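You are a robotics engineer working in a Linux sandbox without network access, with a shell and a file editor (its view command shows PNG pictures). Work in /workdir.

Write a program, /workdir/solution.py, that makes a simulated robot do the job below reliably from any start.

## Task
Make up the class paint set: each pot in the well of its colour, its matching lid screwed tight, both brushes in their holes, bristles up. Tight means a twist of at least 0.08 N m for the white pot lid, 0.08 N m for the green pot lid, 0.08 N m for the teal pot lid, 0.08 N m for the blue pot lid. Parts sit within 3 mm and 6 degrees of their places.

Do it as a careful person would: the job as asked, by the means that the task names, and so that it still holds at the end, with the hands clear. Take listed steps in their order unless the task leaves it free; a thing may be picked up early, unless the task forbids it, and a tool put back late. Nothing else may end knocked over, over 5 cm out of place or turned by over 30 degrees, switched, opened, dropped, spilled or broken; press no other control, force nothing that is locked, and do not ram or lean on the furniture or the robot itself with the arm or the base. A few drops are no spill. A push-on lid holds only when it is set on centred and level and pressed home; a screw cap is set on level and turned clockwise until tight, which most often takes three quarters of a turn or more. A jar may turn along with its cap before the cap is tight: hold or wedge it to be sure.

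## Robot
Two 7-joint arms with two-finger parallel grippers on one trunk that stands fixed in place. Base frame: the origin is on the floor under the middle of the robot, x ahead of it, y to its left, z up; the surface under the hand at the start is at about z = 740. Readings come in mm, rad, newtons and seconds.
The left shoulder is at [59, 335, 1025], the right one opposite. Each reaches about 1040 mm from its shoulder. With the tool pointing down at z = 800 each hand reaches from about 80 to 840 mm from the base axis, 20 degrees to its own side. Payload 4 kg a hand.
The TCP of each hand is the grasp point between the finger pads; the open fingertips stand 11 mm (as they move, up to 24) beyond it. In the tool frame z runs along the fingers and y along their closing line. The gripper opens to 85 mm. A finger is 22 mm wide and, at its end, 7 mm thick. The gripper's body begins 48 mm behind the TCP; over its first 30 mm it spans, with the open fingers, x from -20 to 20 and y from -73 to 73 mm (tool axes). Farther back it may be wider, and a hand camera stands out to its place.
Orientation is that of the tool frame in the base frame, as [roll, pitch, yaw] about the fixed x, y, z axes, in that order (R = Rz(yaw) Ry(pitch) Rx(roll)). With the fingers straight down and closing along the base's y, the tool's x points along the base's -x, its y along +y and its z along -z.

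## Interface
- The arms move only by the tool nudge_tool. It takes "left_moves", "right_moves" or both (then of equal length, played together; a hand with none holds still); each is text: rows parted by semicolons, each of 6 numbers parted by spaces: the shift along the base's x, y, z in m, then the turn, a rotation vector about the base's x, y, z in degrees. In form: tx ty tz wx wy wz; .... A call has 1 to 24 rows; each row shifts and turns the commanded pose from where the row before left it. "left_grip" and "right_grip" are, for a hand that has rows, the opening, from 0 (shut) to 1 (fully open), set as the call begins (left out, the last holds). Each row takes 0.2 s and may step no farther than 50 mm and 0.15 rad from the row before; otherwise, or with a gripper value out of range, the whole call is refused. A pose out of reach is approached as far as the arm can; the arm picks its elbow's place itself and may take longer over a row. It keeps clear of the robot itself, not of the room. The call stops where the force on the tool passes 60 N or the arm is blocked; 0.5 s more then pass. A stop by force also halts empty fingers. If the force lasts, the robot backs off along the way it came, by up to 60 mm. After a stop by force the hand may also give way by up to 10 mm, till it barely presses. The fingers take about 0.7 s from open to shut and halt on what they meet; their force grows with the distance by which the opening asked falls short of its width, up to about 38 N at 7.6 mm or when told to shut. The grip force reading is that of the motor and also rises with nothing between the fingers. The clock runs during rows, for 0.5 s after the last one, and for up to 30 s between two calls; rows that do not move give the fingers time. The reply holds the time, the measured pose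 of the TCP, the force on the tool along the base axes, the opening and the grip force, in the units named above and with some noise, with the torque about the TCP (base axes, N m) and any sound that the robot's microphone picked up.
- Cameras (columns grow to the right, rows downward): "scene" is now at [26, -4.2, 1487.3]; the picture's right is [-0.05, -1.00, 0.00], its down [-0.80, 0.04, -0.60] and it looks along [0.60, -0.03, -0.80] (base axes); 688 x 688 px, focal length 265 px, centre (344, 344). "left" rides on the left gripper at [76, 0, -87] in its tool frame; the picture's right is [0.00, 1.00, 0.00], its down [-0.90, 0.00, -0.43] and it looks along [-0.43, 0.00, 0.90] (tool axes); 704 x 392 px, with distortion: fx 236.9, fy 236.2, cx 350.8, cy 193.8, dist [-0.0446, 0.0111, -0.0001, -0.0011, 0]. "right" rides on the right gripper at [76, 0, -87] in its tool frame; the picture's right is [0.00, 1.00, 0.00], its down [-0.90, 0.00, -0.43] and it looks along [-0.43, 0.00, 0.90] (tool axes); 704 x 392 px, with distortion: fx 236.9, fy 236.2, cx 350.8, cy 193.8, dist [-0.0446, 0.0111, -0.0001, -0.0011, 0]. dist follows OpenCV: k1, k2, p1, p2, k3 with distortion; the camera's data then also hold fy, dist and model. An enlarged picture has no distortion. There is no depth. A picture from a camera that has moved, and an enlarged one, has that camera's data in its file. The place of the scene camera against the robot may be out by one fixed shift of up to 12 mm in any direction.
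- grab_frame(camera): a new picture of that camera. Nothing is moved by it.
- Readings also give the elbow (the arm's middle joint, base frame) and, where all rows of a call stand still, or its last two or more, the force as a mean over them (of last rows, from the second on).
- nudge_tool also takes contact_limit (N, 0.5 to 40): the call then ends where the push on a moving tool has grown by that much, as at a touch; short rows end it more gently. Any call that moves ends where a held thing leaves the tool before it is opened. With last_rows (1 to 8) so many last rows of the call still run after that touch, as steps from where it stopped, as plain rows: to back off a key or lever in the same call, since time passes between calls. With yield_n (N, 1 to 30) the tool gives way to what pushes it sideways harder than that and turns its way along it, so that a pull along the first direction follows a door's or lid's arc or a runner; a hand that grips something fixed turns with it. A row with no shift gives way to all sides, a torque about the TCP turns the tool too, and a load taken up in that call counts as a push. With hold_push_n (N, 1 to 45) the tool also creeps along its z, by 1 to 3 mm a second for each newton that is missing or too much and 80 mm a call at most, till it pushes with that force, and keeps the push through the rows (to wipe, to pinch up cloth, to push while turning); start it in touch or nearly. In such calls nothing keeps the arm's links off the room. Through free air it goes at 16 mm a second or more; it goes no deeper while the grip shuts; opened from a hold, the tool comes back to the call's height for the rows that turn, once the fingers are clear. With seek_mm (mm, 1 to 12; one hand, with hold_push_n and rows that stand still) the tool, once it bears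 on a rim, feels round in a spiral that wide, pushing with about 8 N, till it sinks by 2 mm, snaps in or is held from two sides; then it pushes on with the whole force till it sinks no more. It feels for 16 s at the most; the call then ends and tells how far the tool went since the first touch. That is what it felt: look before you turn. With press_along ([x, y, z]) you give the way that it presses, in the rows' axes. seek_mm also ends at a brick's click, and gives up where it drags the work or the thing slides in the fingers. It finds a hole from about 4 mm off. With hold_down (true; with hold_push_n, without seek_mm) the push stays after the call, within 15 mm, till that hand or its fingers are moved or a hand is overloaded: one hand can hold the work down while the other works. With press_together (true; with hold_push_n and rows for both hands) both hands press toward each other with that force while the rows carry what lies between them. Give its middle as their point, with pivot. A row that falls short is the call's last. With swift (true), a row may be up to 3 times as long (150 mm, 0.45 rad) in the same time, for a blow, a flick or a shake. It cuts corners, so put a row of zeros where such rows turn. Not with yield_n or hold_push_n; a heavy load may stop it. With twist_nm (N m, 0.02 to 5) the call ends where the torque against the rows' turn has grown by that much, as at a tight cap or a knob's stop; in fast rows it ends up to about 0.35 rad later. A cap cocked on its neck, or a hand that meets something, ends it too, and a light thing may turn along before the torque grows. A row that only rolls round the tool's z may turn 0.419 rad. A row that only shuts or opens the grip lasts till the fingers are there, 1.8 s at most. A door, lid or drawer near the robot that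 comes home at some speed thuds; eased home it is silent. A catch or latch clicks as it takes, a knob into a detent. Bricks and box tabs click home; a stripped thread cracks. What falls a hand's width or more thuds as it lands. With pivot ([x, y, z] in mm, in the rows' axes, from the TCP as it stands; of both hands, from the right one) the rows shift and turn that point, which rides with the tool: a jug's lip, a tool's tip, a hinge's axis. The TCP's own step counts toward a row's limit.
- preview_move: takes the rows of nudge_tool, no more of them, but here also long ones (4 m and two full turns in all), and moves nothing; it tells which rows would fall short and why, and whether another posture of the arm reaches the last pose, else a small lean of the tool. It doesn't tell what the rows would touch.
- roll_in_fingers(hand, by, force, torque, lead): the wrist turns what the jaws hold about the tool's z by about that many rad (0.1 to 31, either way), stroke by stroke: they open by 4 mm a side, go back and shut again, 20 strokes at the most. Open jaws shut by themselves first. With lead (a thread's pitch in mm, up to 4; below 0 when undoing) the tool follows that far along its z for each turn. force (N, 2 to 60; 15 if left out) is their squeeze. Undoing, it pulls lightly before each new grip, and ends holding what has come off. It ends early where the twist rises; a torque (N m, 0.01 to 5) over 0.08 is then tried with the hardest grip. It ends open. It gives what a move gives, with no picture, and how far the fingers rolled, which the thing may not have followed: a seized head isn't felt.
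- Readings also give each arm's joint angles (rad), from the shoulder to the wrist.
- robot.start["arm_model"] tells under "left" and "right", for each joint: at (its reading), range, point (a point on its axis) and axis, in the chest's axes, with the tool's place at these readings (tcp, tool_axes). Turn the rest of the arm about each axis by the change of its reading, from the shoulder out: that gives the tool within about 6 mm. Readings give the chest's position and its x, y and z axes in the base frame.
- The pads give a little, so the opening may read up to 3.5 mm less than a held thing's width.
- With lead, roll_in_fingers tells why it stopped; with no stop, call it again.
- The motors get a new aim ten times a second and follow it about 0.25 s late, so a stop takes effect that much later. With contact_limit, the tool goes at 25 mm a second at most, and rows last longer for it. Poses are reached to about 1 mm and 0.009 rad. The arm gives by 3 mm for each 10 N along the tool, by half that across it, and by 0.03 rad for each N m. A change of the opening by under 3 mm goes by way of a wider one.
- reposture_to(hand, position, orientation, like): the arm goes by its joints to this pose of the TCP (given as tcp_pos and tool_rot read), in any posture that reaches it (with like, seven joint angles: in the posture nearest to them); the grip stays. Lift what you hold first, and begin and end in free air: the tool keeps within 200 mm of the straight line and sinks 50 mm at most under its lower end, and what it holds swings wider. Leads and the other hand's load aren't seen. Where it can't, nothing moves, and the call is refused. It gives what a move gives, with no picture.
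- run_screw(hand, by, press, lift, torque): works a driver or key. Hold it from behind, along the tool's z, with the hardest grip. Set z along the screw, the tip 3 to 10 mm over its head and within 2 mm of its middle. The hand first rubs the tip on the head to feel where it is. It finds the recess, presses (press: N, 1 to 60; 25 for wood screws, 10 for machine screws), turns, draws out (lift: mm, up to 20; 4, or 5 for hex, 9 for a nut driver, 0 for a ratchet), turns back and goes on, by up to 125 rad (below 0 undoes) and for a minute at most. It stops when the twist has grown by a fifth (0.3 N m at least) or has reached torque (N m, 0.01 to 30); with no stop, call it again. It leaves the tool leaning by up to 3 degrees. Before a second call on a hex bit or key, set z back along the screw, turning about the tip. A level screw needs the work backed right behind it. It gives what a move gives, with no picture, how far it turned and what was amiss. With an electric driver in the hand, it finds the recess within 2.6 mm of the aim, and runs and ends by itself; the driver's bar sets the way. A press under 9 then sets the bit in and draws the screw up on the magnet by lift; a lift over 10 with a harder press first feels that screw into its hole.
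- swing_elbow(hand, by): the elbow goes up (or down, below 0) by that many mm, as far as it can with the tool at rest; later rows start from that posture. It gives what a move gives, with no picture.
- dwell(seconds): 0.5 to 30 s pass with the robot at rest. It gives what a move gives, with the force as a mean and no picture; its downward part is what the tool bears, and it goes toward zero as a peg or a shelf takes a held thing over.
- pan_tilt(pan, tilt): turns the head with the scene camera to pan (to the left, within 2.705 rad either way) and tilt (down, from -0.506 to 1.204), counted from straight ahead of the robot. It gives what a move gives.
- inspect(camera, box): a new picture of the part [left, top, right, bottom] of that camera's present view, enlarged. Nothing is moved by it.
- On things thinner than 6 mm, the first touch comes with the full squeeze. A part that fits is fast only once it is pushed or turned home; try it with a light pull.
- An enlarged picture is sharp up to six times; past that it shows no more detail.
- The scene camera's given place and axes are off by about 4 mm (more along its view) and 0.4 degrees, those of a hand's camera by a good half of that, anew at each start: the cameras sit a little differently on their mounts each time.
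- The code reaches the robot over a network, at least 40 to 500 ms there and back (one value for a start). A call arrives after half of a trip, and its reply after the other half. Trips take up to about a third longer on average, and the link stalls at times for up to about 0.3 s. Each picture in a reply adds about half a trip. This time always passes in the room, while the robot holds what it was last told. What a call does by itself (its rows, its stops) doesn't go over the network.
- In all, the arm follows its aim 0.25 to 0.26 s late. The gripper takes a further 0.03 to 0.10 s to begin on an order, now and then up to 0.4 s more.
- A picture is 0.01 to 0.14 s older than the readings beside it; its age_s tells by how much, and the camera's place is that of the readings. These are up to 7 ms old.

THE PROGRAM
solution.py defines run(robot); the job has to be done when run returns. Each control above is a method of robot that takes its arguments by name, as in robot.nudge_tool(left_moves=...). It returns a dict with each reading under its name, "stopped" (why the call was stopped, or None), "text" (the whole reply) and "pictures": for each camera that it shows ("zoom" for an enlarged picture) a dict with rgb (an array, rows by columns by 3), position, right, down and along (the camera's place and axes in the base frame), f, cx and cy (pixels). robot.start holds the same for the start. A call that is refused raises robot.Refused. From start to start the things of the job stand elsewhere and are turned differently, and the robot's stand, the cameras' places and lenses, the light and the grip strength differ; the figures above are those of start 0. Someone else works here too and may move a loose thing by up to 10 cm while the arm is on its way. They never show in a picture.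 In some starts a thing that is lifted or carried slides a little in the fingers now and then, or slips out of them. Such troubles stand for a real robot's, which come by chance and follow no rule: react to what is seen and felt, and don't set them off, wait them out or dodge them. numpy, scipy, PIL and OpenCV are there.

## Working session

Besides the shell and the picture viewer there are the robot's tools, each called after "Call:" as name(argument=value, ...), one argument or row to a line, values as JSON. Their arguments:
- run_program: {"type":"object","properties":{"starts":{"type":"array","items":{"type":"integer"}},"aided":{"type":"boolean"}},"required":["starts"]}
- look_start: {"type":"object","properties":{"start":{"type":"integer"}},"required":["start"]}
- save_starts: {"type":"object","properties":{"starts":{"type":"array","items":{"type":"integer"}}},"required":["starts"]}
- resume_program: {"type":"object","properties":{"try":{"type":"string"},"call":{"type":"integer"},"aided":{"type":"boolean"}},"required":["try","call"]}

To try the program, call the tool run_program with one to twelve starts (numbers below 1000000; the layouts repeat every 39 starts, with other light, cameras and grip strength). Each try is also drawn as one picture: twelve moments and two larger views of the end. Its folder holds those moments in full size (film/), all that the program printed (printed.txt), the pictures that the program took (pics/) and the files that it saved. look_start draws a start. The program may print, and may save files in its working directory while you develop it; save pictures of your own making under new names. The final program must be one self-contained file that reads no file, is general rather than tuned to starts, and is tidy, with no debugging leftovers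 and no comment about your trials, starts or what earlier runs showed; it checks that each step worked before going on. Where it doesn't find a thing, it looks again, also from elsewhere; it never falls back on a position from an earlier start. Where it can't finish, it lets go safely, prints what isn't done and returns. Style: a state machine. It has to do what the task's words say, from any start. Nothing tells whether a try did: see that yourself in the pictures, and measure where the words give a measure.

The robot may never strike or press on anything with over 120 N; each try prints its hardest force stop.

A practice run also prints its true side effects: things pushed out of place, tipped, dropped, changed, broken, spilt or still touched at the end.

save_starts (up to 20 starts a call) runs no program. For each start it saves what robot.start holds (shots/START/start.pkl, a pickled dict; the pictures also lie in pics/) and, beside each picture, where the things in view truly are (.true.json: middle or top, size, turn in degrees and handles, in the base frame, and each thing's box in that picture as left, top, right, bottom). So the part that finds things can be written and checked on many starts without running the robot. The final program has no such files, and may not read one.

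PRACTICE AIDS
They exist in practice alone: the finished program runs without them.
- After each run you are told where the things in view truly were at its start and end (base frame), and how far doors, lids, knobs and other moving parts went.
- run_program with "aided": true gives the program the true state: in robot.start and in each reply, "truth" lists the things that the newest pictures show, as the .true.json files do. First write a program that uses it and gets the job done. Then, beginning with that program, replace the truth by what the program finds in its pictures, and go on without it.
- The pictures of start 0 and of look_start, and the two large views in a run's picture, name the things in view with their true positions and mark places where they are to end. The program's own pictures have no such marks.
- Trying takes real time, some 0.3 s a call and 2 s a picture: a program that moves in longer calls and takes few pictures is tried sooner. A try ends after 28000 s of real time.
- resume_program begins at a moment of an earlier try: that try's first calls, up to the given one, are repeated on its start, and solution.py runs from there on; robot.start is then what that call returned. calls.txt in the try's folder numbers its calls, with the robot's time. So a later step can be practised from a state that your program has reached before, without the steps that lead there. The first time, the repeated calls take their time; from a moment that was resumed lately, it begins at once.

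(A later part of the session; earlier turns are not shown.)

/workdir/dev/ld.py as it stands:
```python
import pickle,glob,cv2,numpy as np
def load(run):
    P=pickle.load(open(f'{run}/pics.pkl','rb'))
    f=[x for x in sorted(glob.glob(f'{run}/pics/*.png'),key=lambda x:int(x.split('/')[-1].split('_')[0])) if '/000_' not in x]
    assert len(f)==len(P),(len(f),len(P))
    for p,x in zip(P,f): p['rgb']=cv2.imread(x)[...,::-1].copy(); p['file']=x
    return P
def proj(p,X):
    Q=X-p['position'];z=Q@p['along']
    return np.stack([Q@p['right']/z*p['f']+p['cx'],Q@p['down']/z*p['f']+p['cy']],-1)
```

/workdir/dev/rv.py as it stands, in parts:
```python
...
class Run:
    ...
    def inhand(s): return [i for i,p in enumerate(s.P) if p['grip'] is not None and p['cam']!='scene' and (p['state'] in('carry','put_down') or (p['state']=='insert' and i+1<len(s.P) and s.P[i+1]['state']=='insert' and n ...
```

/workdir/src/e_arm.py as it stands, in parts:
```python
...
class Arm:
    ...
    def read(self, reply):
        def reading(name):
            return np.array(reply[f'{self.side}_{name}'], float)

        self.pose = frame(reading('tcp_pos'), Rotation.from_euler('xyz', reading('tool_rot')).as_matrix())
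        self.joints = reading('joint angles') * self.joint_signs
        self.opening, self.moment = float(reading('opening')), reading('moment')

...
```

```bash
cd /workdir && cat src/e_arm.py src/f_world.py
```

```text
# ----------------------------------------------------------------------------------- the arms

UPPER_ARM, FOREARM, HAND = 420.8, 314.4, 310.0
HAND_CAMERA = frame((76, 0, -87), axes(Y, np.array([-0.43, 0, 0.90])))
MAX_ROWS, ROW_TURN = 24, 0.14


class Mishap(Exception):
    """A step did not go as it should."""


def tool_solids(opening):
    """The hand in the tool's frame: first the fingers, then the body, the camera and the wrist."""
    face, tip = opening / 2, np.interp(opening, (0, 34, 50, 85), (24, 23.5, 22.5, 11))
    fingers = [Solid.box((-half, side * face, back), (half, side * (face + thick), front))
               for half, thick, back, front in ((11, 7.5, tip - 38, tip), (8, 15, tip - 38, tip - 7),
                                                (8, 24, tip - 38, tip - 24), (19.5, 34, -48, tip - 37))
               for side in (-1, 1)]
    return fingers + [Solid.box((-20, -70, -97), (20, 70, -48)), Solid.rod(38, -140, -85),
                      Solid.box((-55, -17, -122), (-33, 17, -84)), Solid.box((64, -15, -118), (98, 15, -82)),
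                      Solid.box((30, -46, -165), (78, 46, -135)), Solid.rod(46, -350, -135)]


def steps_along(start, path, length):
    """The shifts and turns, each short enough for a row, that lead through the poses of a path."""
    steps = []
    for a, b in zip([start, *path], path):
        twist = twist_between(a, b)
        count = int(max(norm(twist[:3]) / length, norm(twist[3:]) / ROW_TURN)) + 1
        steps += [twist / count] * count
    return steps


def rows_text(steps):
    return '; '.join(' '.join(f'{value:.5f}' for value in np.r_[step[:3] / 1000, np.degrees(step[3:])])
                     for step in steps)


class Arm:
    def __init__(self, robot, side):
        self.robot, self.side, self.camera = robot, side, Camera(robot, side)
        sign = 1 if side == 'left' else -1
        self.shoulder = np.array([60.0, 330 * sign, 1025])
        self.joint_signs = np.array([-sign, 1, sign, 1, sign, 1, sign])
        self.rest = self.facing_out(np.array([400, 500 * sign, 1000]))
        self.is_parked = False
        self.read(robot.start)
        self.aim = self.pose

    def read(self, reply):
        def reading(name):
            return np.array(reply[f'{self.side}_{name}'], float)

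        self.pose = frame(reading('tcp_pos'), Rotation.from_euler('xyz', reading('tool_rot')).as_matrix())
        self.joints = reading('joint angles') * self.joint_signs
        self.opening, self.moment = float(reading('opening')), reading('moment')

    def wrist(self, poses):
        """The way from the shoulder to the wrist."""
        return poses[..., :3, 3] - HAND * poses[..., :3, 2] - self.shoulder

    def joints_for(self, poses):
        """The joint angles that reach each pose with the elbow up."""
        wrist = self.wrist(poses)
        span = np.clip(norm(wrist), 120, UPPER_ARM + FOREARM - 0.1)
        bearing = np.arctan2(wrist[..., 1], wrist[..., 0])
        elbow = np.arccos((span ** 2 - UPPER_ARM ** 2 - FOREARM ** 2) / (2 * UPPER_ARM * FOREARM))
        pitch = angle_between(wrist, UP) - np.arcsin(FOREARM * np.sin(elbow) / span)
        forearm = Rotation.from_euler('ZY', np.stack([bearing, pitch + elbow], -1))
        hand = (forearm.inv().as_matrix() @ poses[..., :3, :3] * (-1, -1, 1)).T
        swivel = np.arctan(hand[2, 1] / (hand[2, 0] + 1e-9))
        bend = np.arctan2(hand[2, 0] * np.cos(swivel) + hand[2, 1] * np.sin(swivel), hand[2, 2])
        roll = np.arctan2(hand[0, 1] - hand[1, 0], hand[0, 0] + hand[1, 1]) - swivel
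        roll = (roll + np.pi) % (2 * np.pi) - np.pi
        return np.stack([bearing, pitch, 0 * pitch, elbow, swivel, bend, roll], -1)

    def strain(self, poses):
        """A cost for each pose that grows toward the joints' limits and is infinite beyond."""
        elbow, _, bend, roll = np.abs(self.joints_for(poses)).T[3:]
        cost = (0.1 * roll + 0.4 * (roll / 2.7) ** 6 + 0.3 * np.exp(-(bend / 0.2) ** 2)
                + 0.02 / elbow ** 2 + 0.3 * (elbow / 2.42) ** 12)
        return np.where((elbow > 0.25) & (elbow < 2.42) & (bend < 1.92) & (roll < 2.7), cost, np.inf)

    def facing_out(self, position, roll=0.0):
        """The pose with the fingers down and, but for the roll, the camera away from the shoulder."""
        return frame(position, axes(position - self.shoulder, -UP) @ turn(roll * UP))

    def within_reach(self, pose):
        """The pose, leaning back toward the shoulder as far as the arm's length demands."""
        hinge = unit(np.cross(pose[:3, 2], pose[:3, 3] - self.shoulder))
        trials = [twisted(pose, np.r_[0, 0, 0, hinge * lean]) for lean in np.arange(0, 0.9, 0.02)]
        return next((trial for trial in trials if norm(self.wrist(trial)) < 722), trials[-1])

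    def path_to(self, goal, height):
        """Up to this height, across with the joints turning evenly, and down to the goal."""
        start, end = self.aim[:3, 3], goal[:3, 3]
        rise, fall = UP * max(height - start[2], 0), UP * max(height - end[2], 0)
        path = [shifted(self.aim, rise / 2)]
        for position, joints in zip(np.linspace(start + rise, end + fall, 6),
                                    np.linspace(self.joints, self.joints_for(goal), 6)):
            turns = turn(joints[:, None] * np.array([UP, Y] * 4)[:7])
            path.append(frame(position, np.linalg.multi_dot(turns) * (-1, -1, 1)))
        return [self.within_reach(pose) for pose in [*path, shifted(goal, fall / 2)]] + [goal]

    def can_follow(self, path):
        steps = [twist_between(a, b) for a, b in zip([self.aim, *path], path)]
        reply = self.robot.preview_move(**{f'{self.side}_moves': rows_text(steps)})
        return not any('fall short' in key for key in reply)

    def send(self, steps, opening=None, **options):
        """Plays rows. Gives the reason why they were stopped, if they were."""
        self.is_parked = False
        if opening is not None:
            options[f'{self.side}_grip'] = float(np.clip(opening / 85, 0, 1))
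        for first in range(0, len(steps), MAX_ROWS):
            rows = steps[first:first + MAX_ROWS]
            reply = self.robot.nudge_tool(**{f'{self.side}_moves': rows_text(rows)}, **options)
            self.read(reply)
            stop = reply['stopped'] or next((key for key in reply if 'out of reach' in key), None)
            if stop:
                self.aim = self.pose
                return stop
            for row in rows:
                self.aim = twisted(self.aim, row)
            self.aim = twisted(self.aim, twist_between(self.aim, self.pose) / 2)
        return None

    def move(self, *path, opening=None, pace=40):
        stop = self.send(steps_along(self.aim, path, pace) + [np.zeros(6)], opening)
        if stop:
            raise Mishap(stop)

    def feel(self, pose, force, pace=5):
        """Moves slowly toward a pose, and tells whether something was met on the way."""
        return bool(self.send(steps_along(self.aim, [pose], pace), contact_limit=force))

        self.send([np.zeros(6)] * 2, opening)

    def park(self):
        """Takes the arm out of the head camera's sight, and into its easiest posture."""
        if not self.is_parked:
            if self.pose[2, 3] < 990:
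                self.send(steps_along(self.aim, self.path_to(self.rest, 1000)[:2], 40))
            if self.can_follow(self.path_to(self.rest, 1000)):
                self.move(*self.path_to(self.rest, 1000))
            self.read(self.robot.reposture_to(
                hand=self.side, position=self.rest[:3, 3].tolist(),
                orientation=Rotation.from_matrix(self.rest[:3, :3]).as_euler('xyz').tolist(),
                like=(self.joints_for(self.rest) * self.joint_signs).tolist()))
            self.aim, self.is_parked = self.pose, True

    def look(self, point, radius):
        view = self.camera.zoom(self.pose @ HAND_CAMERA, point, radius)
        view.mount[:3, 3] = (self.pose @ HAND_CAMERA)[:3, 3]
        view.blinds = [solid.at(self.pose) for solid in tool_solids(self.opening)[:9]]
        return view


# ------------------------------------------------------------------------- what is on the table

POTS = [(POT, colour) for colour in COLOURS]
LIDS = [(LID, colour) for colour in COLOURS]
BRUSHES = [(BRUSH, 'yellow', number) for number in range(len(HOLES))]
PATCH = slab_shape('patch', (19, 9, 0.1))

Goal = namedtuple('Goal', 'pose entry')


class World:
    """Where the things are believed to be. A part's key begins with its shape and its colour."""

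    def __init__(self, view):
        self.holder = self.find_slab(HOLDER, view, -300, 300)
        middle = self.holder.centre[1]
        self.slabs = [self.holder, self.find_slab(POT_BOARD, view, middle + 100, 520),
                      self.find_slab(LID_BOARD, view, -520, middle - 100)]
        patches = view.colours(outward(self.holder.pose, PATCHES[:, None] + 0.6 * PATCH.skin))
        self.well_colours = max(itertools.permutations(COLOURS), key=lambda order: sum(
            has_colour(patch, colour).mean() for patch, colour in zip(patches, order)))
        self.backdrop = Backdrop(view, self.slabs)
        self.parts, self.ghosts = {}, []

    @staticmethod
    def find_slab(shape, view, right, left):
        slab = find_slab(shape, view, grid(range(380, 800, 4), np.arange(right, left, 4), [0]))
        if evidence(slab, [view]).edges < 0.4:
            raise Mishap(f'the {shape.name} is not to be seen')
        return slab

    def others(self, thing=None):
        return [other for other in [*self.slabs, *self.parts.values()] if other is not thing]

    def seats(self, part):
        """Where a part is to be put: a pot's well, the neck of a lid's pot, a brush's free holes."""
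        if part.shape is BRUSH:
            seats = [Goal(self.holder.pose @ frame(hole + UP * (75 - HOLE_DEPTH)), HOLE_DEPTH) for hole in HOLES]
            return [seat for seat in seats
                    if all(norm(other.centre - seat.pose[:3, 3]) > 15 for other in self.others(part))]
        floor = WELLS[self.well_colours.index(part.colour)] - WELL_DEPTH * UP
        height, entry = (26, WELL_DEPTH) if part.shape is POT else (52 + 6.5 - LID_OVERLAP, LID_OVERLAP)
        return [Goal(self.holder.pose @ frame(floor + height * UP), entry)]

    def is_seated(self, key):
        part = self.parts.get(key)
        if part is None or angle_between(part.axis, UP) > np.radians(6):
            return False
        sunk = THREAD_TRAVEL if part.shape is LID else 0
        feet = [inward(seat.pose, outward(part.pose, UP * part.shape.skin[:, 2].min()))
                - UP * part.shape.skin[:, 2].min() for seat in self.seats(part)]
        return any(norm(foot[:2]) < 3 and -3 - sunk < foot[2] < 3 for foot in feet)

    def move_slab(self, slab, pose):
        """What sits in the holder goes along with it."""
        for key in [key for key in self.parts if slab is self.holder and self.is_seated(key)]:
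            self.parts[key].pose = pose @ inverse(slab.pose) @ self.parts[key].pose
        slab.pose = pose

    def refit(self, thing, view):
        """A copy of the thing, slid to where this view shows it, or None if it is not there."""
        copy, solids = thing.at(thing.pose), solids_of(self.others(thing))
        refine([copy], [view], solids, SLIDING)
        return copy if evidence(copy, [view], solids).edges > 0.42 else None

    def update(self, view, held=None):
        """Checks each thing against the head camera's view, and looks for those that are missing."""
        for slab in self.slabs:
            seen = self.refit(slab, view) or self.find_slab(slab.shape, view, *slab.centre[1] + (-130, 130))
            if norm(seen.skin - slab.skin).max() > 3:
                self.move_slab(slab, seen.pose)
        for key, part in list(self.parts.items()):
            if part is not held:
                seen = self.refit(part, view)
                if seen is None:
                    del self.parts[key]
                elif norm(seen.centre - part.centre) > 4:
                    part.pose = seen.pose
        self.seek(view)

    def seek(self, view):
        missing = [key for key in BRUSHES + POTS + LIDS if key not in self.parts]
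        patches = [Thing(PATCH, self.holder.pose @ frame(place)) for place in PATCHES]
        for key in sorted(missing, key=lambda key: key[1] == 'white'):
            is_open = ~silhouettes(view, [*patches, *self.parts.values(), *self.ghosts], 4)
            is_open &= self.backdrop.depth(table_points(view)) < -3
            guesses = [guess for guess in sightings(view, *key[:2], is_open, solids_of(self.others()))
                       if guess.evidence.edges > 0.42 and guess.evidence.surface > 0.25
                       and guess.evidence.gain > (10 if guess.shape is LID else 20)]
            if guesses:
                self.parts[key] = max(guesses, key=merit)

    def settle(self, part):
        """Evens out the measured pose of a part that stands or lies flat on the table or a slab."""
        ways = [UP, -UP, *(compass(4) if part.shape is POT else [unit(level(part.pose[2, :3]))])]
        top = part.pose[:3, :3] @ max(ways, key=lambda way: way @ part.pose[2, :3])
        flat = part.at(frame(part.centre, swing(top, UP) @ part.pose[:3, :3]))
        floor = max([TABLE_Z] + [2 * slab.centre[2] - TABLE_Z for slab in self.slabs
                                 if slab.solids[0].distance(np.r_[part.centre[:2], slab.centre[2]]) < 2])
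        drop = flat.skin[:, 2].min() - floor
        if angle_between(top, UP) < np.radians(6) and abs(drop) < 3.5:
            part.pose = shifted(flat.pose, -drop * UP)

    def gaps(self, points, margins, part=None):
        """How near the points come to the table, the backdrop and each thing, in margins."""
        gaps = [((points[:, 2] - TABLE_Z) / margins).min(), (self.backdrop.distance(points) / margins).min()]
        for thing in self.others(part):
            near = norm(points - thing.centre) < thing.shape.radius + 20
            if near.any():
                gaps.append(min((solid.distance(points[near]) / margins[near]).min() for solid in thing.solids))
        return np.array(gaps)

    def free_places(self, part, count=4):
        """Roomy places on the near part of the table."""
        places = grid(range(410, 571, 20), range(-300, 301, 20), [TABLE_Z])
        room = np.min([solid.distance(places) for solid in solids_of(self.others(part))], 0) - part.shape.radius
        worth = np.where(room > 12, np.minimum(room, 70) - 0.1 * np.abs(places[:, 1]), -np.inf)
        chosen = []
        while len(chosen) < count and np.isfinite(worth).any():
            chosen.append(places[worth.argmax()])
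            worth[norm(places - chosen[-1]) < 110] = -np.inf
        return chosen
```

```bash
cd /workdir && cat src/g_planner.py
```

```text
# ---------------------------------------------------------------------------- choosing grips

PLAY = 9.0
MAX_TILT = np.radians(62)
REGRIP_COST, USUAL_GRIP_COST = 2.2, 1.2
BODY_CORNERS = np.vstack([solid.skin(60) for solid in tool_solids(45)[8:]])
SPINS = {shape: np.array([frame(rotation=axes(way, UP)) for way in compass(count)])
         for shape, count in ((POT, 4), (LID, 24), (BRUSH, 24))}


class Hold:
    """A way to hold a shape: across a width, with the pads on a zone, from several directions."""

    def __init__(self, width, standoff, zone, rotations, offsets):
        self.width, self.standoff = width, standoff
        self.grips = np.array([backed_off(frame(zone.mean(0), rotation), 20) for rotation in rotations])
        self.offsets = np.array([frame(offset) for offset in offsets])
        self.looseness = np.array([[self.pad_cost(inward(grip @ offset, zone)) for offset in self.offsets]
                                   for grip in self.grips]) + 0.4 * abs(rotations[0][2, 1])
        solids = tool_solids(width + PLAY) + tool_solids(width)[:2]
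        tool = np.vstack([solid.skin(4 - min(solid.pose[2, 3], 0) / 16) for solid in solids])
        self.sweep = np.vstack([tool, tool[tool[:, 2] < -40][::2] - standoff * UP])
        self.margins = np.interp(self.sweep[:, 2], (-100, 10), (5, 1.3))

    @staticmethod
    def pad_cost(zone):
        """The cost of a grip whose pads cover little of the zone, given in the tool's frame."""
        inset = np.minimum(11 - np.abs(zone[:, 0]), 23.5 - zone[:, 2])
        share = np.clip(inset / 4, 0, 1).mean()
        return 0.4 / share + 0.02 * abs(zone[:, 0].mean()) if share > 0.35 else np.inf


def crosswise(limit):
    """Tool axes that close along the part's y and come at it from up to this far off its top."""
    return [turn(Y * np.radians(lean)) @ DOWN for lean in range(-limit, limit + 1, 10)]


def lengthwise(ways):
    """Tool axes that close along the part's axis and come at it along these ways."""
    return [axes(np.cross(sign * UP, way), way) for way in ways for sign in (-1, 1)]


HOLDS = {
    POT: [Hold(36, 45, grid(range(-8, 9, 2), [0], range(-6, 13, 2)), crosswise(180),
               grid((-6, 0, 6), [0], (-4, 0, 4))),
          Hold(52, 45, compass(16) * 7, lengthwise(compass(24)[:6]), grid([0], [0], (1, 5)))],
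    LID: [Hold(34, 40, grid([0], [0], range(-6, 7)), crosswise(180),
               grid((-8, -4, 0, 4, 8), [0], (-2, -0.5, 4))),
          Hold(13, 45, compass(16) * 7, lengthwise([X]), grid([0], [0], (1, 5)))],
    BRUSH: [Hold(11.5, 80, grid([0], [0], range(12, 25)), crosswise(120), grid((-7, 0, 7), [0], (-1.5, 2)))]}

Pick = namedtuple('Pick', 'arm hold pose')


def resting_goals(part, places):
    """The part upright or on its side at each place, to be gripped anew."""
    rotations = [axes(UP, way) for way in compass(8)]
    rotations += [axes(way, UP) for way in compass(8)[:{POT: 2, LID: 1, BRUSH: 0}[part.shape]]]
    return [Goal(frame(place - UP * (part.shape.skin @ rotation[2]).min(), rotation), 0)
            for place in places for rotation in rotations]


class Planner:
    """Chooses how to take up one part and where to put it, so that it gets to its seat."""

    def __init__(self, world, arms, part, shunned, may_seat=True):
        self.world, self.arms, self.part, self.shunned = world, arms, part, shunned
        self.goals = world.seats(part) * may_seat + resting_goals(part, world.free_places(part))
        self.targets = np.array([goal.pose for goal in self.goals])[:, None] @ SPINS[part.shape]
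        self.ways = [(arm, hold, *way) for arm in arms for hold in HOLDS[part.shape]
                     for way in zip(hold.grips, hold.looseness)]
        self.efforts = np.array([self.placing_costs(*way[:3]).min(1) for way in self.ways])
        self.to_go = np.array([0.0 if goal.entry else 50.0 for goal in self.goals])
        for _ in range(3):
            onward = self.efforts + (self.efforts + self.to_go).min(1, keepdims=True)
            self.to_go = np.minimum(self.to_go, REGRIP_COST + onward.min(0))

    def awkwardness(self, arm, poses, max_slant=0.75):
        """What tool poses cost the arm, leaving aside the things on the table."""
        tilt, slant = angle_between(poses[..., :3, 2], -UP), np.abs(poses[..., 2, 1])
        is_fair = (tilt < MAX_TILT) & (slant < max_slant)
        fair, costs = poses[is_fair], np.where(is_fair, 0.6 * tilt ** 2 + 0.3 * tilt + 2 * slant ** 2, np.inf)
        if len(fair):
            lowest = (fair[:, 2, :3] @ BODY_CORNERS.T).min(1) + fair[:, 2, 3]
            costs[is_fair] += np.where(lowest > TABLE_Z + 6, arm.strain(fair), np.inf)
        for pose in [pose for owner, pose in self.shunned if owner is arm]:
            unlike = 2 * np.sum((fair - pose)[:, :3, :3] ** 2, (1, 2)) + (norm((fair - pose)[:, :3, 3]) / 30) ** 2
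            costs[is_fair] += 1.5 * np.exp(-unlike)
        return costs

    def placing_costs(self, arm, hold, grip):
        """The awkwardness at each goal and spin. A part held by its ends cannot be seated."""
        costs = self.awkwardness(arm, self.targets @ grip, 0.2)
        costs[[goal.entry > 0 and hold is not HOLDS[self.part.shape][0] for goal in self.goals]] = np.inf
        return costs

    def crowding(self, hold, pose):
        gaps = self.world.gaps(outward(pose, hold.sweep), hold.margins, self.part)
        return np.sum(2 * np.maximum(gaps ** -2.0 - 0.15, 0)) if gaps.min() > 1 else np.inf

    def roomiest(self, hold, poses, costs, limit):
        """The least cost under the limit once crowding is counted, and the index of that pose."""
        best = np.inf, None
        for index in zip(*np.unravel_index(np.argsort(costs, None)[:60], costs.shape)):
            if costs[index] + 0.05 >= min(limit, best[0]):
                break
            cost = costs[index] + self.crowding(hold, poses[index])
            best = (cost, index) if cost < best[0] else best
        return best

    def placing(self, arm, hold, grip, limit=np.inf):
        """The cost of the best goal for the part in this grip, and the index of goal and spin."""
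        costs = self.placing_costs(arm, hold, grip) + self.to_go[:, None]
        return self.roomiest(hold, self.targets @ grip, costs, limit)

    def picking(self, pose):
        """The least cost of seating the part from this pose, and the pick to begin with."""
        spun, options, best = pose @ SPINS[self.part.shape], [], (np.inf, None)
        for (arm, hold, grip, looseness), then in zip(self.ways, (self.efforts + self.to_go).min(1)):
            first = np.maximum(self.awkwardness(arm, spun @ grip),
                               arm.strain(spun @ backed_off(grip, hold.standoff)))
            options += [(first + loose, then, arm, hold, grip @ offset)
                        for offset, loose in zip(hold.offsets, looseness) if first.min() + loose + then < np.inf]
        for first, then, arm, hold, grip in sorted(options, key=lambda option: option[0].min() + option[1]):
            cost, index = self.roomiest(hold, spun @ grip, first, best[0] - then)
            cost += self.placing(arm, hold, grip, best[0] - cost)[0] if cost + then < best[0] else np.inf
            if cost < best[0]:
                best = cost, Pick(arm, hold, spun[index] @ grip)
        return best

    def destination(self, arm, hold, grip):
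        """The best goal for the part in this grip. A resting place must leave room to go on from."""
        for _ in range(12):
            _, index = self.placing(arm, hold, grip)
            if index is None:
                raise Mishap('there is no room to put it down')
            goal = Goal(self.targets[index], self.goals[index[0]].entry)
            to_go = 0 if goal.entry else min(self.picking(goal.pose)[0] + REGRIP_COST - USUAL_GRIP_COST, 50)
            if to_go <= self.to_go[index[0]]:
                break
            self.to_go[index[0]] = to_go
        return goal

    def stroke(self):
        """The arm, and its poses in clockwise order, for one stroke of screwing a lid."""
        hold, best = HOLDS[LID][0], (np.inf, None, None)
        for arm, lean in itertools.product(self.arms, range(-30, 31, 10)):
            grip = frame(rotation=turn(Y * np.radians(lean)) @ DOWN) @ frame((lean / 4, 0, -20.5))
            poses = frame(self.part.centre) @ SPINS[LID][::-1] @ grip
            costs = np.maximum(self.awkwardness(arm, poses), arm.strain(backed_off(poses, hold.standoff)))
            costs += [self.crowding(hold, pose) if cost < best[0] else 0 for pose, cost in zip(poses, costs)]
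            for steps, first in itertools.product((3, 5, 7, 10), range(len(poses))):
                index = (first + np.arange(steps + 1)) % len(poses)
                best = min(best, (costs[index].max() + 4 / steps, arm, poses[index]), key=lambda way: way[0])
        if best[1] is None:
            raise Mishap('no hand has room to turn it')
        return best[1:]
```

```bash
cd /workdir && cat src/h_job.py; cat build.sh dev/tail.py lg.sh dev/rv.py
```

```text
# -------------------------------------------------------------------------- the state machine

TIGHT_TWIST = 0.15
MAX_TRIES, MAX_MISHAPS = 12, 40
SAFE_Z = 960.0
LOCAL = np.array([10, 10, 1, 1e-5, 1e-5, 0.3])
IN_HAND = np.array([10, 1, 10, 0.02, 0.5, 0.02])


class Job:
    """Each state does one step, checks it, and gives the next state. A mishap leads to recover."""

    def __init__(self, robot):
        self.robot, self.head = robot, Camera(robot, 'scene')
        self.arms = [Arm(robot, side) for side in ('left', 'right')]
        self.world = self.key = self.arm = self.hold = self.grip = self.goal = None
        self.tight, self.in_the_way, self.shunned = set(), set(), []
        self.tries, self.mishaps = Counter(), 0

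    def run(self):
        state = self.set_up
        while state:
            try:
                state = state()
            except (Mishap, self.robot.Refused) as mishap:
                print(f'{state.__name__}, {name_of(self.key)}: {mishap}')
                self.mishaps += 1
                state = self.recover if self.mishaps < MAX_MISHAPS else self.finish

    # ---- states

    def set_up(self):
        """Finds the holder and the boards, and sets all three cameras right by them."""
        view = self.overview()
        self.world = World(view)
        holder, views = self.world.holder, [view]
        for arm in self.arms:
            for roll in (-1.4, 0, 1.4):
                self.travel(arm, viewpoint(arm, holder.centre, 65 * roll, roll))
                views.append(arm.look(holder.centre, 170).around(holder.centre, 190))
        nearby = holder.centre + grid(range(-32, 33, 2), range(-32, 33, 2), [0])
        change = find_slab(HOLDER, views[2], nearby, holder.pose[None, :3, :3]).pose @ inverse(holder.pose)
        for slab in self.world.slabs:
            slab.pose = change @ slab.pose
        self.head.error = twist_between(np.eye(4), inverse(view.mount) @ change @ view.pose @ inverse(view.gaze))
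        cameras = [self.head] + [arm.camera for arm in self.arms]
        refine(self.world.slabs, views, slack=SLIDING, reaches=(8, 5, 3, 1.5, 1.2, 1.2), cameras=cameras)
        if min(evidence(holder, [view]).edges for view in views) < 0.55:
            for camera in cameras:
                camera.error = np.zeros(6)
            self.world = None
            raise Mishap('the cameras disagree about the holder')
        self.world.backdrop = Backdrop(view, self.world.slabs)
        return self.survey

    def survey(self):
        """Looks over the table and chooses the next part: pots, then lids, then brushes."""
        self.world.update(self.overview(), self.part if self.grip is not None else None)
        if self.grip is not None:
            return self.carry
        due = [key for key in self.in_the_way if self.tries[key] < MAX_TRIES] or self.due()
        if not due:
            return self.finish
        parts = self.world.parts
        self.key = min(due, key=lambda key: (self.tries[key] // 3, -parts[key].skin[:, 2].max() if key in parts else 0))
        self.tries[self.key] += 1
        return self.measure if self.key in parts else self.search

    def search(self):
        """Looks for a missing part with the hand cameras, from places all over the table."""
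        if self.tries[self.key] % 3 == 0:
            self.world.ghosts.clear()
        middle = np.mean([slab.centre for slab in self.world.slabs], 0)
        for place in middle + grid([0], np.linspace(-400, 400, 5), [0])[::-1 if self.key in POTS else 1]:
            arm = self.nearest_arm(place)
            for way in (100 * X, -100 * X):
                self.travel(arm, viewpoint(arm, place + way, 0))
                self.world.seek(mosaic([arm.look(place + way, 200)]))
                if self.key in self.world.parts:
                    return self.measure
        raise Mishap('it is nowhere to be seen')

    def measure(self):
        """Finds the part's exact pose from two sides."""
        part, views = self.part, []
        arm = self.nearest_arm(part.centre)
        for aside in np.sign(arm.shoulder[1]) * np.array([80, -80]) + 25 * ((self.tries[self.key] % 3) - 1):
            self.travel(arm, viewpoint(arm, part.centre, aside))
            views.append(arm.look(part.centre, part.shape.radius + 35))
        ticks = range(-16, 17, 2)
        seen = locate(part, views, solids_of(self.world.others(part)), grid(ticks, ticks, ticks))
        if seen.evidence.edges < 0.5:
            self.world.ghosts += [self.world.parts.pop(self.key)] * (part.colour == 'white')
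            raise Mishap('it is not where it seemed to be')
        part.pose = seen.pose
        if self.world.is_seated(self.key):
            return self.screw if part.shape is LID else self.survey
        self.world.settle(part)
        return self.pick

    def pick(self):
        part = self.part
        self.tight.discard(self.key)
        _, choice = self.planner().picking(part.pose)
        if choice is None:
            self.clear_the_way()
            raise Mishap('no grip clears the things round it')
        arm, self.hold, pose = choice
        self.shunned.append((arm, pose))
        self.approach(arm, pose)
        grip = inverse(part.pose) @ arm.pose
        arm.set_grip(0)
        self.check_width()
        self.grip = grip
        self.shunned.pop()
        arm.move(shifted(arm.aim, 25 * UP), pace=9)
        return self.carry

    def carry(self):
        """Sees how the part sits in the fingers, and takes it to its seat or to a resting place."""
        self.measure_grip()
        self.goal = self.planner().destination(self.arm, self.hold, self.grip)
        pose = self.goal.pose @ self.grip
        self.shunned.append((self.arm, pose))
        self.travel(self.arm, shifted(pose, (self.goal.entry + 18) * UP))
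        self.shunned.pop()
        return self.insert if self.goal.entry else self.put_down

    def put_down(self):
        self.measure_grip()
        pose = self.goal.pose @ self.grip
        self.arm.move(shifted(pose, 8 * UP))
        self.arm.feel(shifted(pose, -4 * UP), 2.5, pace=1.5)
        if self.height_over(pose) > 4:
            self.shunned.append((self.arm, pose))
            raise Mishap('something is in its way')
        return self.release

    def insert(self):
        """Lowers the part into its seat, feeling for the way in if it lands on the rim."""
        arm, entry = self.arm, self.goal.entry
        for _ in range(4):
            self.measure_grip()
            pose = self.measure_holder() @ self.goal.pose @ self.grip
            arm.move(shifted(pose, (entry + 12) * UP))
            arm.move(shifted(pose, (entry + 5) * UP))
            arm.feel(shifted(pose, -4 * UP), 3, pace=2)
            if self.height_over(pose) > entry / 2:
                arm.send([np.zeros(6)] * 4, seek_mm=3, hold_push_n=6, press_along=[0, 0, -1])
            if abs(self.height_over(pose)) < 2.5:
                return self.release
            arm.move(shifted(arm.pose, (entry + 18 - self.height_over(pose)) * UP), pace=9)
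        self.shunned.append((arm, pose))
        raise Mishap('it does not go in')

    def release(self):
        self.check_width()
        self.part.pose, self.grip = self.goal.pose, None
        self.in_the_way.discard(self.key)
        self.let_go()
        return self.screw if self.part.shape is LID and self.goal.entry else self.survey

    def screw(self):
        """Turns the lid stroke by stroke, following the thread down, till the twist rises."""
        arm, stroke = self.planner().stroke()
        self.hold = HOLDS[LID][0]
        self.shunned.append((arm, stroke[0]))
        stroke = self.approach(arm, stroke[0]) @ stroke
        turned, angles = 0.0, np.arange(len(stroke)) * 2 * np.pi / len(SPINS[LID])
        while turned < 25:
            sunk = np.minimum(THREAD_LEAD * (turned + angles) / (2 * np.pi), THREAD_TRAVEL)
            path = [shifted(pose, -depth * UP) for pose, depth in zip(stroke, sunk)]
            arm.set_grip(self.hold.width - 4 if turned < 12 else 0)
            self.check_width()
            start = arm.pose
            stop = arm.send(steps_along(arm.aim, path[1:], 40), twist_nm=TIGHT_TWIST)
            turned += norm(turn_between(start, arm.pose))
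            if stop:
                twist = arm.moment[2]
                self.let_go()
                self.part.pose = shifted(self.world.seats(self.part)[0].pose, -THREAD_TRAVEL * UP)
                self.tight.add(self.key)
                self.shunned.pop()
                return self.survey
            arm.set_grip(self.hold.width + PLAY)
            arm.move(*shifted(stroke[-2::-1], -sunk[-1] * UP))
        raise Mishap('it does not get tight')

    def recover(self):
        """Gets the hand clear, keeping hold of what it still holds."""
        if self.grip is not None and abs(self.arm.opening - self.hold.width) > 4:
            del self.world.parts[self.key]
            self.grip = None
        if self.grip is None and self.hold and self.arm.pose[2, 3] < SAFE_Z - 50:
            self.let_go()
        return self.survey if self.world else self.set_up

    def finish(self):
        for key in POTS + LIDS + BRUSHES:
            if not (self.world and self.is_done(key)):
                print(f'Not done: {name_of(key)}')

    # ---- steps that the states share

    @property
    def part(self):
        return self.world.parts[self.key]

    def is_done(self, key):
        return self.world.is_seated(key) and (key not in LIDS or key in self.tight)

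    def due(self):
        """The parts of the first step of the job that can still be worked on."""
        lids = [lid for pot, lid in zip(POTS, LIDS) if self.is_done(pot)]
        steps = [[key for key in keys if not self.is_done(key) and self.tries[key] < MAX_TRIES]
                 for keys in (POTS, lids, BRUSHES)]
        return next((keys for keys in steps if keys), [])

    def clear_the_way(self):
        """Has the nearest loose neighbour of the part dealt with first."""
        gaps = {key: norm(level(other.centre - self.part.centre)) for key, other in self.world.parts.items()
                if key != self.key and not self.world.is_seated(key)}
        self.in_the_way = {key for key, gap in gaps.items() if gap == min(130, *gaps.values())}

    def planner(self):
        may_seat = self.key not in self.in_the_way or self.key in self.due()
        return Planner(self.world, self.arms, self.part, self.shunned, may_seat)

    def nearest_arm(self, point):
        return min(self.arms, key=lambda arm: norm(point - arm.shoulder))

    def overview(self):
        for arm in self.arms:
            arm.park()
        return mosaic([self.head.zoom(self.head.wide.mount, np.array([590, y, TABLE_Z]), 280)
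                       for y in (0, 400, -400)])

    def travel(self, arm, goal):
        """Takes a hand to a pose over everything between; with a load, no higher than need be."""
        for other in self.arms:
            if other is not arm:
                other.park()
        self.arm, path = arm, arm.path_to(goal, SAFE_Z)
        if self.grip is not None:
            points = np.vstack([self.hold.sweep[::3], inward(self.grip, self.part.shape.skin)])
            for height in range(800, 1061, 20):
                path = arm.path_to(goal, height)
                crossing = itertools.accumulate(steps_along(path[1], path[2:-2], 15), twisted, initial=path[1])
                if all(self.world.gaps(outward(pose, points), np.ones(len(points)), self.part).min() > 14
                       for pose in crossing):
                    break
        if not arm.can_follow(path):
            raise Mishap('the arm cannot get there')
        arm.move(*path, pace=40 if self.grip is None else 30)

    def approach(self, arm, pose):
        """Brings the open fingers round the part, after a last look. Gives the correction made."""
        self.travel(arm, backed_off(pose, self.hold.standoff))
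        part, opening = self.part, self.hold.width + PLAY
        seen = self.world.refit(part, arm.look(part.centre, part.shape.radius + 15).around(part.centre, 80))
        if seen is None or norm(seen.centre - part.centre) > 5:
            del self.world.parts[self.key]
            raise Mishap('it has moved')
        change = frame(seen.centre - part.centre)
        part.pose, pose = change @ part.pose, change @ pose
        arm.move(backed_off(pose, self.hold.standoff), opening=opening)
        if arm.feel(pose, 4) and norm((arm.pose - pose)[:3, 3]) > 2:
            raise Mishap('the hand met something')
        return change

    def let_go(self):
        self.arm.set_grip(self.hold.width + PLAY)
        self.arm.move(backed_off(self.arm.pose, self.hold.standoff), pace=12)

    def check_width(self):
        if abs(self.arm.opening - self.hold.width) > 4:
            raise Mishap('it is not in the fingers')

    def height_over(self, pose):
        return self.arm.pose[2, 3] - pose[2, 3]

    def measure_grip(self):
        """Sees how the part sits in the fingers, in which it may have slid or swung."""
        self.check_width()
        arm, held = self.arm, self.part.at(inverse(self.grip))
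        view = arm.look(outward(arm.pose, held.centre), held.shape.radius + 15)
        view.mount = inverse(arm.pose) @ view.mount
        view.blinds = [blind.at(inverse(arm.pose)) for blind in view.blinds]
        view = view.around(held.centre, held.shape.radius + 25, 3)
        pads = 12 * UP
        guesses = [held]
        for lean in np.radians(range(-24, 25, 6)):
            swung = held.at(frame(pads, turn(lean * Y)) @ shifted(held.pose, -pads))
            guesses += best_guesses(swung, [view], swung.pose[None, :3, :3],
                                    grid(range(-12, 13, 2), [0], range(-4, 13, 2)), 2, 1)
        for guess in guesses:
            refine([guess], [view], slack=IN_HAND, reaches=(4, 2.5, 1.5, 1, 1))
        gains = [evidence(guess, [view]).gain * (1.1 if guess is held else 1) for guess in guesses]
        self.grip = inverse(guesses[np.argmax(gains)].pose)
        self.part.pose = arm.pose @ inverse(self.grip)

    def measure_holder(self):
        """The change from where the holder is thought to be to where this hand's camera sees it."""
        holder = self.world.holder
        place = np.r_[self.goal.pose[:2, 3], TABLE_Z + 28]
        view, seen = self.arm.look(place, 110).around(place, 150), holder.at(holder.pose)
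        solids = solids_of(self.world.others(holder))
        refine([seen], [view], solids, LOCAL)
        if evidence(seen, [view], solids).edges < 0.5:
            raise Mishap('the holder has moved')
        return seen.pose @ inverse(holder.pose)


def name_of(key):
    return f'{key[1]} {key[0].name}' if key else 'the table'


def viewpoint(arm, point, aside, roll=0.0):
    """A pose above everything from which the hand's camera sees a point, this far from its side."""
    out = unit(level(point - arm.shoulder))
    position = level(point + aside * np.cross(UP, out) - 50 * out) + SAFE_Z * UP
    return arm.within_reach(arm.facing_out(position, -roll))


def run(robot):
    Job(robot).run()
#!/bin/bash
# build.sh [dev]
cd /workdir; cat src/*.py > solution.py
[ "$1" = dev ] && cat dev/tail.py ${2:+dev/$2.py} >> solution.py
python -c "import solution" && wc -l solution.py


# ======================= DEV ONLY
import pickle as _pk, time as _time, traceback as _tb
np.set_printoptions(precision=2, suppress=True, linewidth=220)
_L=[];_T=[0.];_PICS=[];_J=[None]
def log(*a): _L.append(f'{_T[0]:6.1f} '+' '.join(str(x) for x in a))
def _tw(a,b):
    t=twist_between(a,b);return np.r_[t[:3],np.degrees(t[3:])].round(1)
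class _R:
    def __init__(s,r): s._r=r;s.start=r.start;s.Refused=r.Refused;s.n=0
    def __getattr__(s,name):
        f=getattr(s._r,name)
        def g(**k):
            s.n+=1
            try: r=f(**k)
            except s.Refused as e: log('  REFUSED',name,e);raise
            _T[0]=r.get('time_s',_T[0])
            if name=='inspect':
                j=_J[0];p={x:v for x,v in r['pictures']['zoom'].items() if x!='rgb'}
                a={a.side:a for a in j.arms}.get(k['camera'])
                p.update(cam=k['camera'],t=_T[0],tool=a and a.pose,opening=a and a.opening,truth=r.get('truth'),state=_J[1:][-1],key=name_of(j.key),grip=j.grip,
                  errors=[c.error for c in [j.head]+[a.camera for a in j.arms]],things=[(t.shape.name,t.colour,t.pose) for t in j.world.others()] if j.world else [])
                _PICS.append(p)
            elif name=='preview_move':
                for x in r:
                    if 'short' in x: log('  PREVIEW',x,r[x])
            else:
                side=k.get('hand') or [x for x in ('left','right') if x+'_moves' in k][0]
                o={x:(round(v,2) if isinstance(v,float) else v) for x,v in k.items() if 'moves' not in x and x not in('like','position','orientation','hand')}
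                log(f'  #{s.n}',side[0],name[:5],o or '',np.array(r[side+'_tcp_pos']),'F',np.array(r[side+'_wrist_force']),'Mz',r[side+'_moment'][2],'op',r[side+'_opening'],r[side+'_gripper_force'],'q',np.array(r[side+'_joint angles']).round(1),(r['stopped'] or '')[:110],*[f'{x}: {r[x]}' for x in r if 'reach' in x or 'sound' in x or 'heard' in x or 'went' in x])
            return r
        return g
def _wrap(cls,name,after=None,before=None):
    f=getattr(cls,name)
    def g(self,*a,**k):
        b=before(self,*a,**k) if before else None
        try: r=f(self,*a,**k)
        except Mishap as e: log('MISHAP',name,e);raise
        if after: after(self,r,b,*a)
        return r
    g.__name__=name;setattr(cls,name,g)
for _n in 'set_up survey search measure pick carry put_down insert release screw recover finish'.split():
    _wrap(Job,_n,before=lambda s,n=_n:(_J.append(n),log('STATE',n,name_of(s.key),'pic',len(_PICS))))
_wrap(Job,'measure',lambda s,r,b:log(' measured',s.part,s.part.centre,s.part.axis))
_wrap(Job,'set_up',lambda s,r,b:log(' holder',s.world.holder.centre,[c.error*[1,1,1,57,57,57] for c in [s.head]+[a.camera for a in s.arms]]))
_wrap(Job,'measure_grip',lambda s,r,b:log(' in hand',_tw(inverse(b),inverse(s.grip))),lambda s:s.grip)
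_wrap(Job,'measure_holder',lambda s,r,b:log(' holder seen',_tw(s.goal.pose,r@s.goal.pose),'target',(r@s.goal.pose@s.grip)[:3,3],'tool z',(s.goal.pose@s.grip)[:3,2]))
_wrap(Job,'approach',lambda s,r,b,arm,pose:log(' approach fix',r[:3,3],'err',_tw(r@pose,arm.pose),'tool z',pose[:3,2],'w',s.hold.width))
def _upd(s,r,b,*a):
    for k in POTS+LIDS+BRUSHES:
        if k not in s.parts: log(' missing',name_of(k))
        elif b.get(k) is not s.parts[k]: log(' found',s.parts[k],s.parts[k].centre,s.parts[k].axis,np.array(s.parts[k].evidence))
_wrap(World,'seek',_upd,lambda s,*a:dict(s.parts))
_wrap(World,'move_slab',None,lambda s,slab,pose:log(' slab moved',slab,_tw(slab.pose,pose)))
def run(robot):
    try:
        _J[0]=Job(_R(robot));_J[0].run()
    except Exception: log(_tb.format_exc());print(_tb.format_exc()[-400:])
    open('log.txt','w').write('\n'.join(_L)+'\n');_pk.dump(_PICS,open('pics.pkl','wb'))
#!/bin/bash
# lg.sh run t0 t1
awk -v a=$2 -v b=$3 '$1>=a && $1<=b' /workdir/runs/$1/log.txt | sed -E "s/ +/ /g; s/nudge //; s/'//g; s/(left|right)_grip/g/; s/\[ /[/g; s/ \]/]/g; s/contact_limit/cl/; s/, hold_push_n: 6, press_along: \[0, 0, -1\]//" | if [ "$4" = q ]; then cat; else sed -E 's/ q \[[^]]*\]//'; fi | cut -c1-${W:-190}
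exec(open('dev/tc.py').read().split("if __name")[0])
import types
SH={s.name:s for s in (POT,LID,BRUSH,HOLDER,POT_BOARD,LID_BOARD)}
class Run:
    def __init__(s,name):
        s.dir=f'runs/{name}';s.P=pickle.load(open(f'{s.dir}/pics.pkl','rb'))
        f=[x for x in sorted(glob.glob(f'{s.dir}/pics/*.png'),key=lambda x:int(x.split('/')[-1].split('_')[0])) if '/000_' not in x]
        assert len(f)==len(s.P),(len(f),len(s.P))
        s.f=f;import json
        st={'pictures':{}}
        for n in ('scene','left','right'):
            st['pictures'][n]=dict(json.load(open(f'{s.dir}/pics/000_{n}.json')),rgb=cv2.imread(f'{s.dir}/pics/000_{n}.png')[...,::-1])
        s.C={n:Camera(types.SimpleNamespace(start=st),n) for n in st['pictures']}
    def view(s,i,tool=False):
        p=dict(s.P[i],rgb=cv2.imread(s.f[i])[...,::-1])
        for c,e in zip(s.C.values(),p['errors']): c.error=e
        v=View.of(s.C[p['cam']],p)
        if p['cam']!='scene':
            v.mount[:3,3]=(p['tool']@HAND_CAMERA)[:3,3];v.blinds=tool_solids(p['opening'])[:9]
            if tool: v.mount=inverse(p['tool'])@v.mount
            else: v.blinds=[b.at(p['tool']) for b in v.blinds]
        return v
    def things(s,i): return [Thing(SH[n],p,c) for n,c,p in s.P[i]['things']]
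    def inhand(s): return [i for i,p in enumerate(s.P) if p['grip'] is not None and p['cam']!='scene' and (p['state'] in('carry','put_down') or (p['state']=='insert' and i+1<len(s.P) and s.P[i+1]['state']=='insert' and np.allclose(s.P[i+1]['tool'],p['tool'])))]
```

```bash
cd /workdir; cat dev/t11.py; cat dev/tc.py; ls runs | tail -20; ls runs/011_start22
```

```text
exec(open('dev/rv.py').read())
ims=[]
for n,k in (('011_start22',(0,8,10,11,12,13,14,15)),('011_start14',(2,3,14,15,16,17,22,23))):
  r=Run(n);I=r.inhand()
  for i in [I[j] for j in k]:
    p=r.P[i];col,sh=p['key'].split();t=Thing(SH[sh],inverse(r.P[i+1]['grip']) if r.P[i+1]['grip'] is not None else inverse(p['grip']),col)
    ims.append(draw(r.view(i,True).around(t.centre,38,3),[t],k=2))
sheet(ims,4)
import sys;sys.path.insert(0,'dev')
from ld import load
import pickle,time,os
import glob
for f in sorted(glob.glob('src/*.py')): exec(compile(open(f).read(),f,'exec'))
np.set_printoptions(precision=2,suppress=True,linewidth=200)
ALL=[7,10,14,20,21,27,29,31,34,35,36]
def setup(s,cache=True):
    P=load(f'runs/009_start{s}');st=pickle.load(open(f'shots/{s}/start.pkl','rb'))
    import types
    C={n:Camera(types.SimpleNamespace(start=st),n) for n in ['scene','left','right']}
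    for p in P:
        if p['cam']!='scene': p['position']=outward(p['tool'],np.array([76,0,-87.]))
    T=list({(t['name'],tuple(t['centre'])):t for p in P for t in p['truth']}.values())
    V=[View.of(C[p['cam']],p) for p in P if p['tag'] in('survey','holder')]
    m=mosaic([V[1],V[0],V[2]])
    fn=f'dev/cal{s}.pkl'
    if cache and os.path.exists(fn):
        poses,errs=pickle.load(open(fn,'rb'))
        for c,e in zip(C.values(),errs): c.error=e
        return P,C,[Thing(sh,p) for sh,p in zip((HOLDER,POT_BOARD,LID_BOARD),poses)],m,T
    g=lambda n,sh:[Thing(sh,frame(t['centre'],turn(UP*np.radians(t['yaw'])))) for t in T if n in t['name']][0]
    tr=[g('holder',HOLDER),g('pot board',POT_BOARD),g('lid board',LID_BOARD)]
    t=time.time()
    cs=grid(range(400,780,4),range(-520,520,4),[0])
    h=find_slab(HOLDER,m,cs[abs(cs[:,1])<300])
    th=[h,find_slab(POT_BOARD,m,cs[cs[:,1]>h.centre[1]+100]),find_slab(LID_BOARD,m,cs[cs[:,1]<h.centre[1]-100])]
    t1=time.time()-t
    HV=[v.around(h.centre,190) for v in V[3:]]
    h2=find_slab(HOLDER,HV[1],h.centre+grid(range(-32,33,2),range(-32,33,2),[0]),h.pose[None,:3,:3])
    ch=h2.pose@inverse(h.pose)
    for x in th: x.pose=ch@x.pose
    e=inverse(m.mount)@ch@m.mount;C['scene'].error=np.r_[e[:3,3],turn_between(np.eye(4),e)]
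    refine(th,[m]+HV,slack=SLIDING,reaches=(8,5,3,1.5,1.2,1.2),cameras=list(C.values()))
    print(s,*[(a.pose-b.pose)[:2,3].round(1) for a,b in zip(th,tr)],np.degrees(turn_between(tr[0].pose,th[0].pose))[2].round(2),*[(c.error*[1,1,1,57,57,57]).round(1) for c in C.values()],np.array([evidence(x,[m]).edges for x in th]),round(min(evidence(th[0],[v]).edges for v in HV),2),round(t1),round(time.time()-t))
    pickle.dump(([x.pose for x in th],[c.error for c in C.values()]),open(fn,'wb'))
    return P,C,th,m,T
def draw(v,things,gain=130,k=1):
    im=cv2.resize(np.clip(v.rgb*gain,0,255).astype(np.uint8)[...,::-1],None,fx=k,fy=k,interpolation=cv2.INTER_CUBIC)
    for t in things:
        p=match_edges(t,v,[],1)[0]
        for q in np.rint((v.project(p)+.5)*k-.5).astype(int): cv2.circle(im,tuple(map(int,q)),1 if k>1 else 0,(0,0,255),-1)
    return im
def sheet(ims,n,name='v/a.png'):
    h=max(i.shape[0] for i in ims);w=max(i.shape[1] for i in ims)
    ims=[np.pad(i,((0,h-i.shape[0]),(0,w-i.shape[1]),(0,0))) for i in ims]
    ims+=[ims[0]*0]*(-len(ims)%n)
    cv2.imwrite(name,np.vstack([np.hstack(ims[i:i+n]) for i in range(0,len(ims),n)]))
def kind(n): return (POT if 'enamel' in n else LID if 'pot lid' in n else BRUSH if 'brush' in n else None),('yellow' if 'brush' in n else n.split()[0])
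if __name__=='__main__':
    for s in ALL: setup(s,False)
005_start23
006_start0
007_start0
008_start21
009_start10
009_start14
009_start20
009_start21
009_start22
009_start27
009_start29
009_start31
009_start34
009_start35
009_start36
009_start7
010_start21
011_start0
011_start14
011_start22
calls.txt
film
film.png
log.txt
pics
pics.pkl
printed.txt
solution.py
```

```bash
cd /workdir && cat > dev/t12.py <<'E'
exec(open('dev/rv.py').read())
r=Run('011_start22');I=r.inhand()
p=r.P[I[10]]
print(p['key'])
for t in p['truth']: print(t)
print(len(I))
E
python dev/t12.py | cut -c1-400
```

```text
green lid
{'name': 'paint pot holder', 'centre': [597.0, 20.0, 754.0], 'size': [280.0, 130.0, 28.0], 'yaw': -90.0, 'tilt': 0, 'foot_top_z': [740.0, 768.0]}
{'name': 'white enamel pot', 'centre': [586.0, 119.0, 778.0], 'size': [36.0, 36.0, 52.0], 'yaw': -90.0, 'tilt': 0, 'foot_top_z': [752.0, 804.0]}
{'name': 'green enamel pot', 'centre': [586.0, 54.0, 778.0], 'size': [36.0, 36.0, 52.0], 'yaw': 0.0, 'tilt': 0, 'foot_top_z': [752.0, 804.0]}
{'name': 'teal enamel pot', 'centre': [585.0, -13.0, 778.0], 'size': [36.0, 36.0, 52.0], 'yaw': 179.0, 'tilt': 0, 'foot_top_z': [752.0, 804.0]}
{'name': 'blue enamel pot', 'centre': [585.0, -79.0, 778.0], 'size': [36.0, 36.0, 52.0], 'yaw': 90.0, 'tilt': 0, 'foot_top_z': [752.0, 804.0]}
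{'name': 'chubby yellow brush', 'centre': [688.0, -295.0, 821.0], 'size': [12.0, 12.0, 150.0], 'yaw': -90.0, 'tilt': 0, 'foot_top_z': [746.0, 896.0]}
{'name': 'chubby yellow brush', 'centre': [688.0, -225.0, 821.0], 'size': [12.0, 12.0, 150.0], 'yaw': -90.0, 'tilt': 0, 'foot_top_z': [746.0, 896.0]}
{'name': 'white pot lid', 'centre': [439.0, 77.0, 746.0], 'size': [34.0, 34.0, 13.0], 'yaw': 26.0, 'tilt': 0, 'foot_top_z': [740.0, 753.0]}
{'name': 'green pot lid', 'centre': [724.0, -145.0, 772.0], 'size': [34.0, 34.0, 13.0], 'yaw': 95.0, 'tilt': 0, 'foot_top_z': [765.0, 779.0]}
{'name': 'teal pot lid', 'centre': [585.0, -13.0, 801.0], 'size': [34.0, 34.0, 13.0], 'yaw': 156.0, 'tilt': 0, 'foot_top_z': [794.0, 807.0]}
{'name': 'blue pot lid', 'centre': [594.0, -395.0, 746.0], 'size': [34.0, 34.0, 13.0], 'yaw': 59.0, 'tilt': 0, 'foot_top_z': [740.0, 753.0]}
{'name': 'lid board', 'centre': [608.0, -265.0, 749.0], 'size': [200.0, 220.0, 18.0], 'yaw': -90.0, 'tilt': 0, 'foot_top_z': [740.0, 758.0]}
{'name': 'leaflet', 'centre': [874.0, 22.0, 873.0], 'size': [420.0, 193.0, 265.0], 'yaw': -89.0, 'tilt': 0, 'foot_top_z': [740.0, 1005.0]}
{'name': 'grey shirt basket', 'centre': [863.0, -350.0, 770.0], 'size': [226.0, 186.0, 60.0], 'yaw': -90.0, 'tilt': 0, 'foot_top_z': [740.0, 800.0]}
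{'name': 'orange t-shirt', 'centre': [867.0, -358.0, 781.0], 'corners': [[778.0, -340.0, 746.0], [833.0, -448.0, 767.0], [949.0, -407.0, 793.0], [844.0, -246.0, 751.0]], 'top_z': 864.0, 'own_corners': [[849.0, -390.0, 745.0], [856.0, -330.0, 746.0], [838.0, -262.0, 745.0], [902.0, -422.0, 745.0]], 'lies_open': 0.16, 'neck': [860.0, -325.0, 802.0]}
{'name': 'pot board', 'centre': [608.0, 325.0, 746.0], 'size': [200.0, 220.0, 12.0], 'yaw': -102.0, 'tilt': 0, 'foot_top_z': [740.0, 752.0]}
56
```

```bash
cd /workdir && python dev/t11.py && echo ok
```

```text
ok
```

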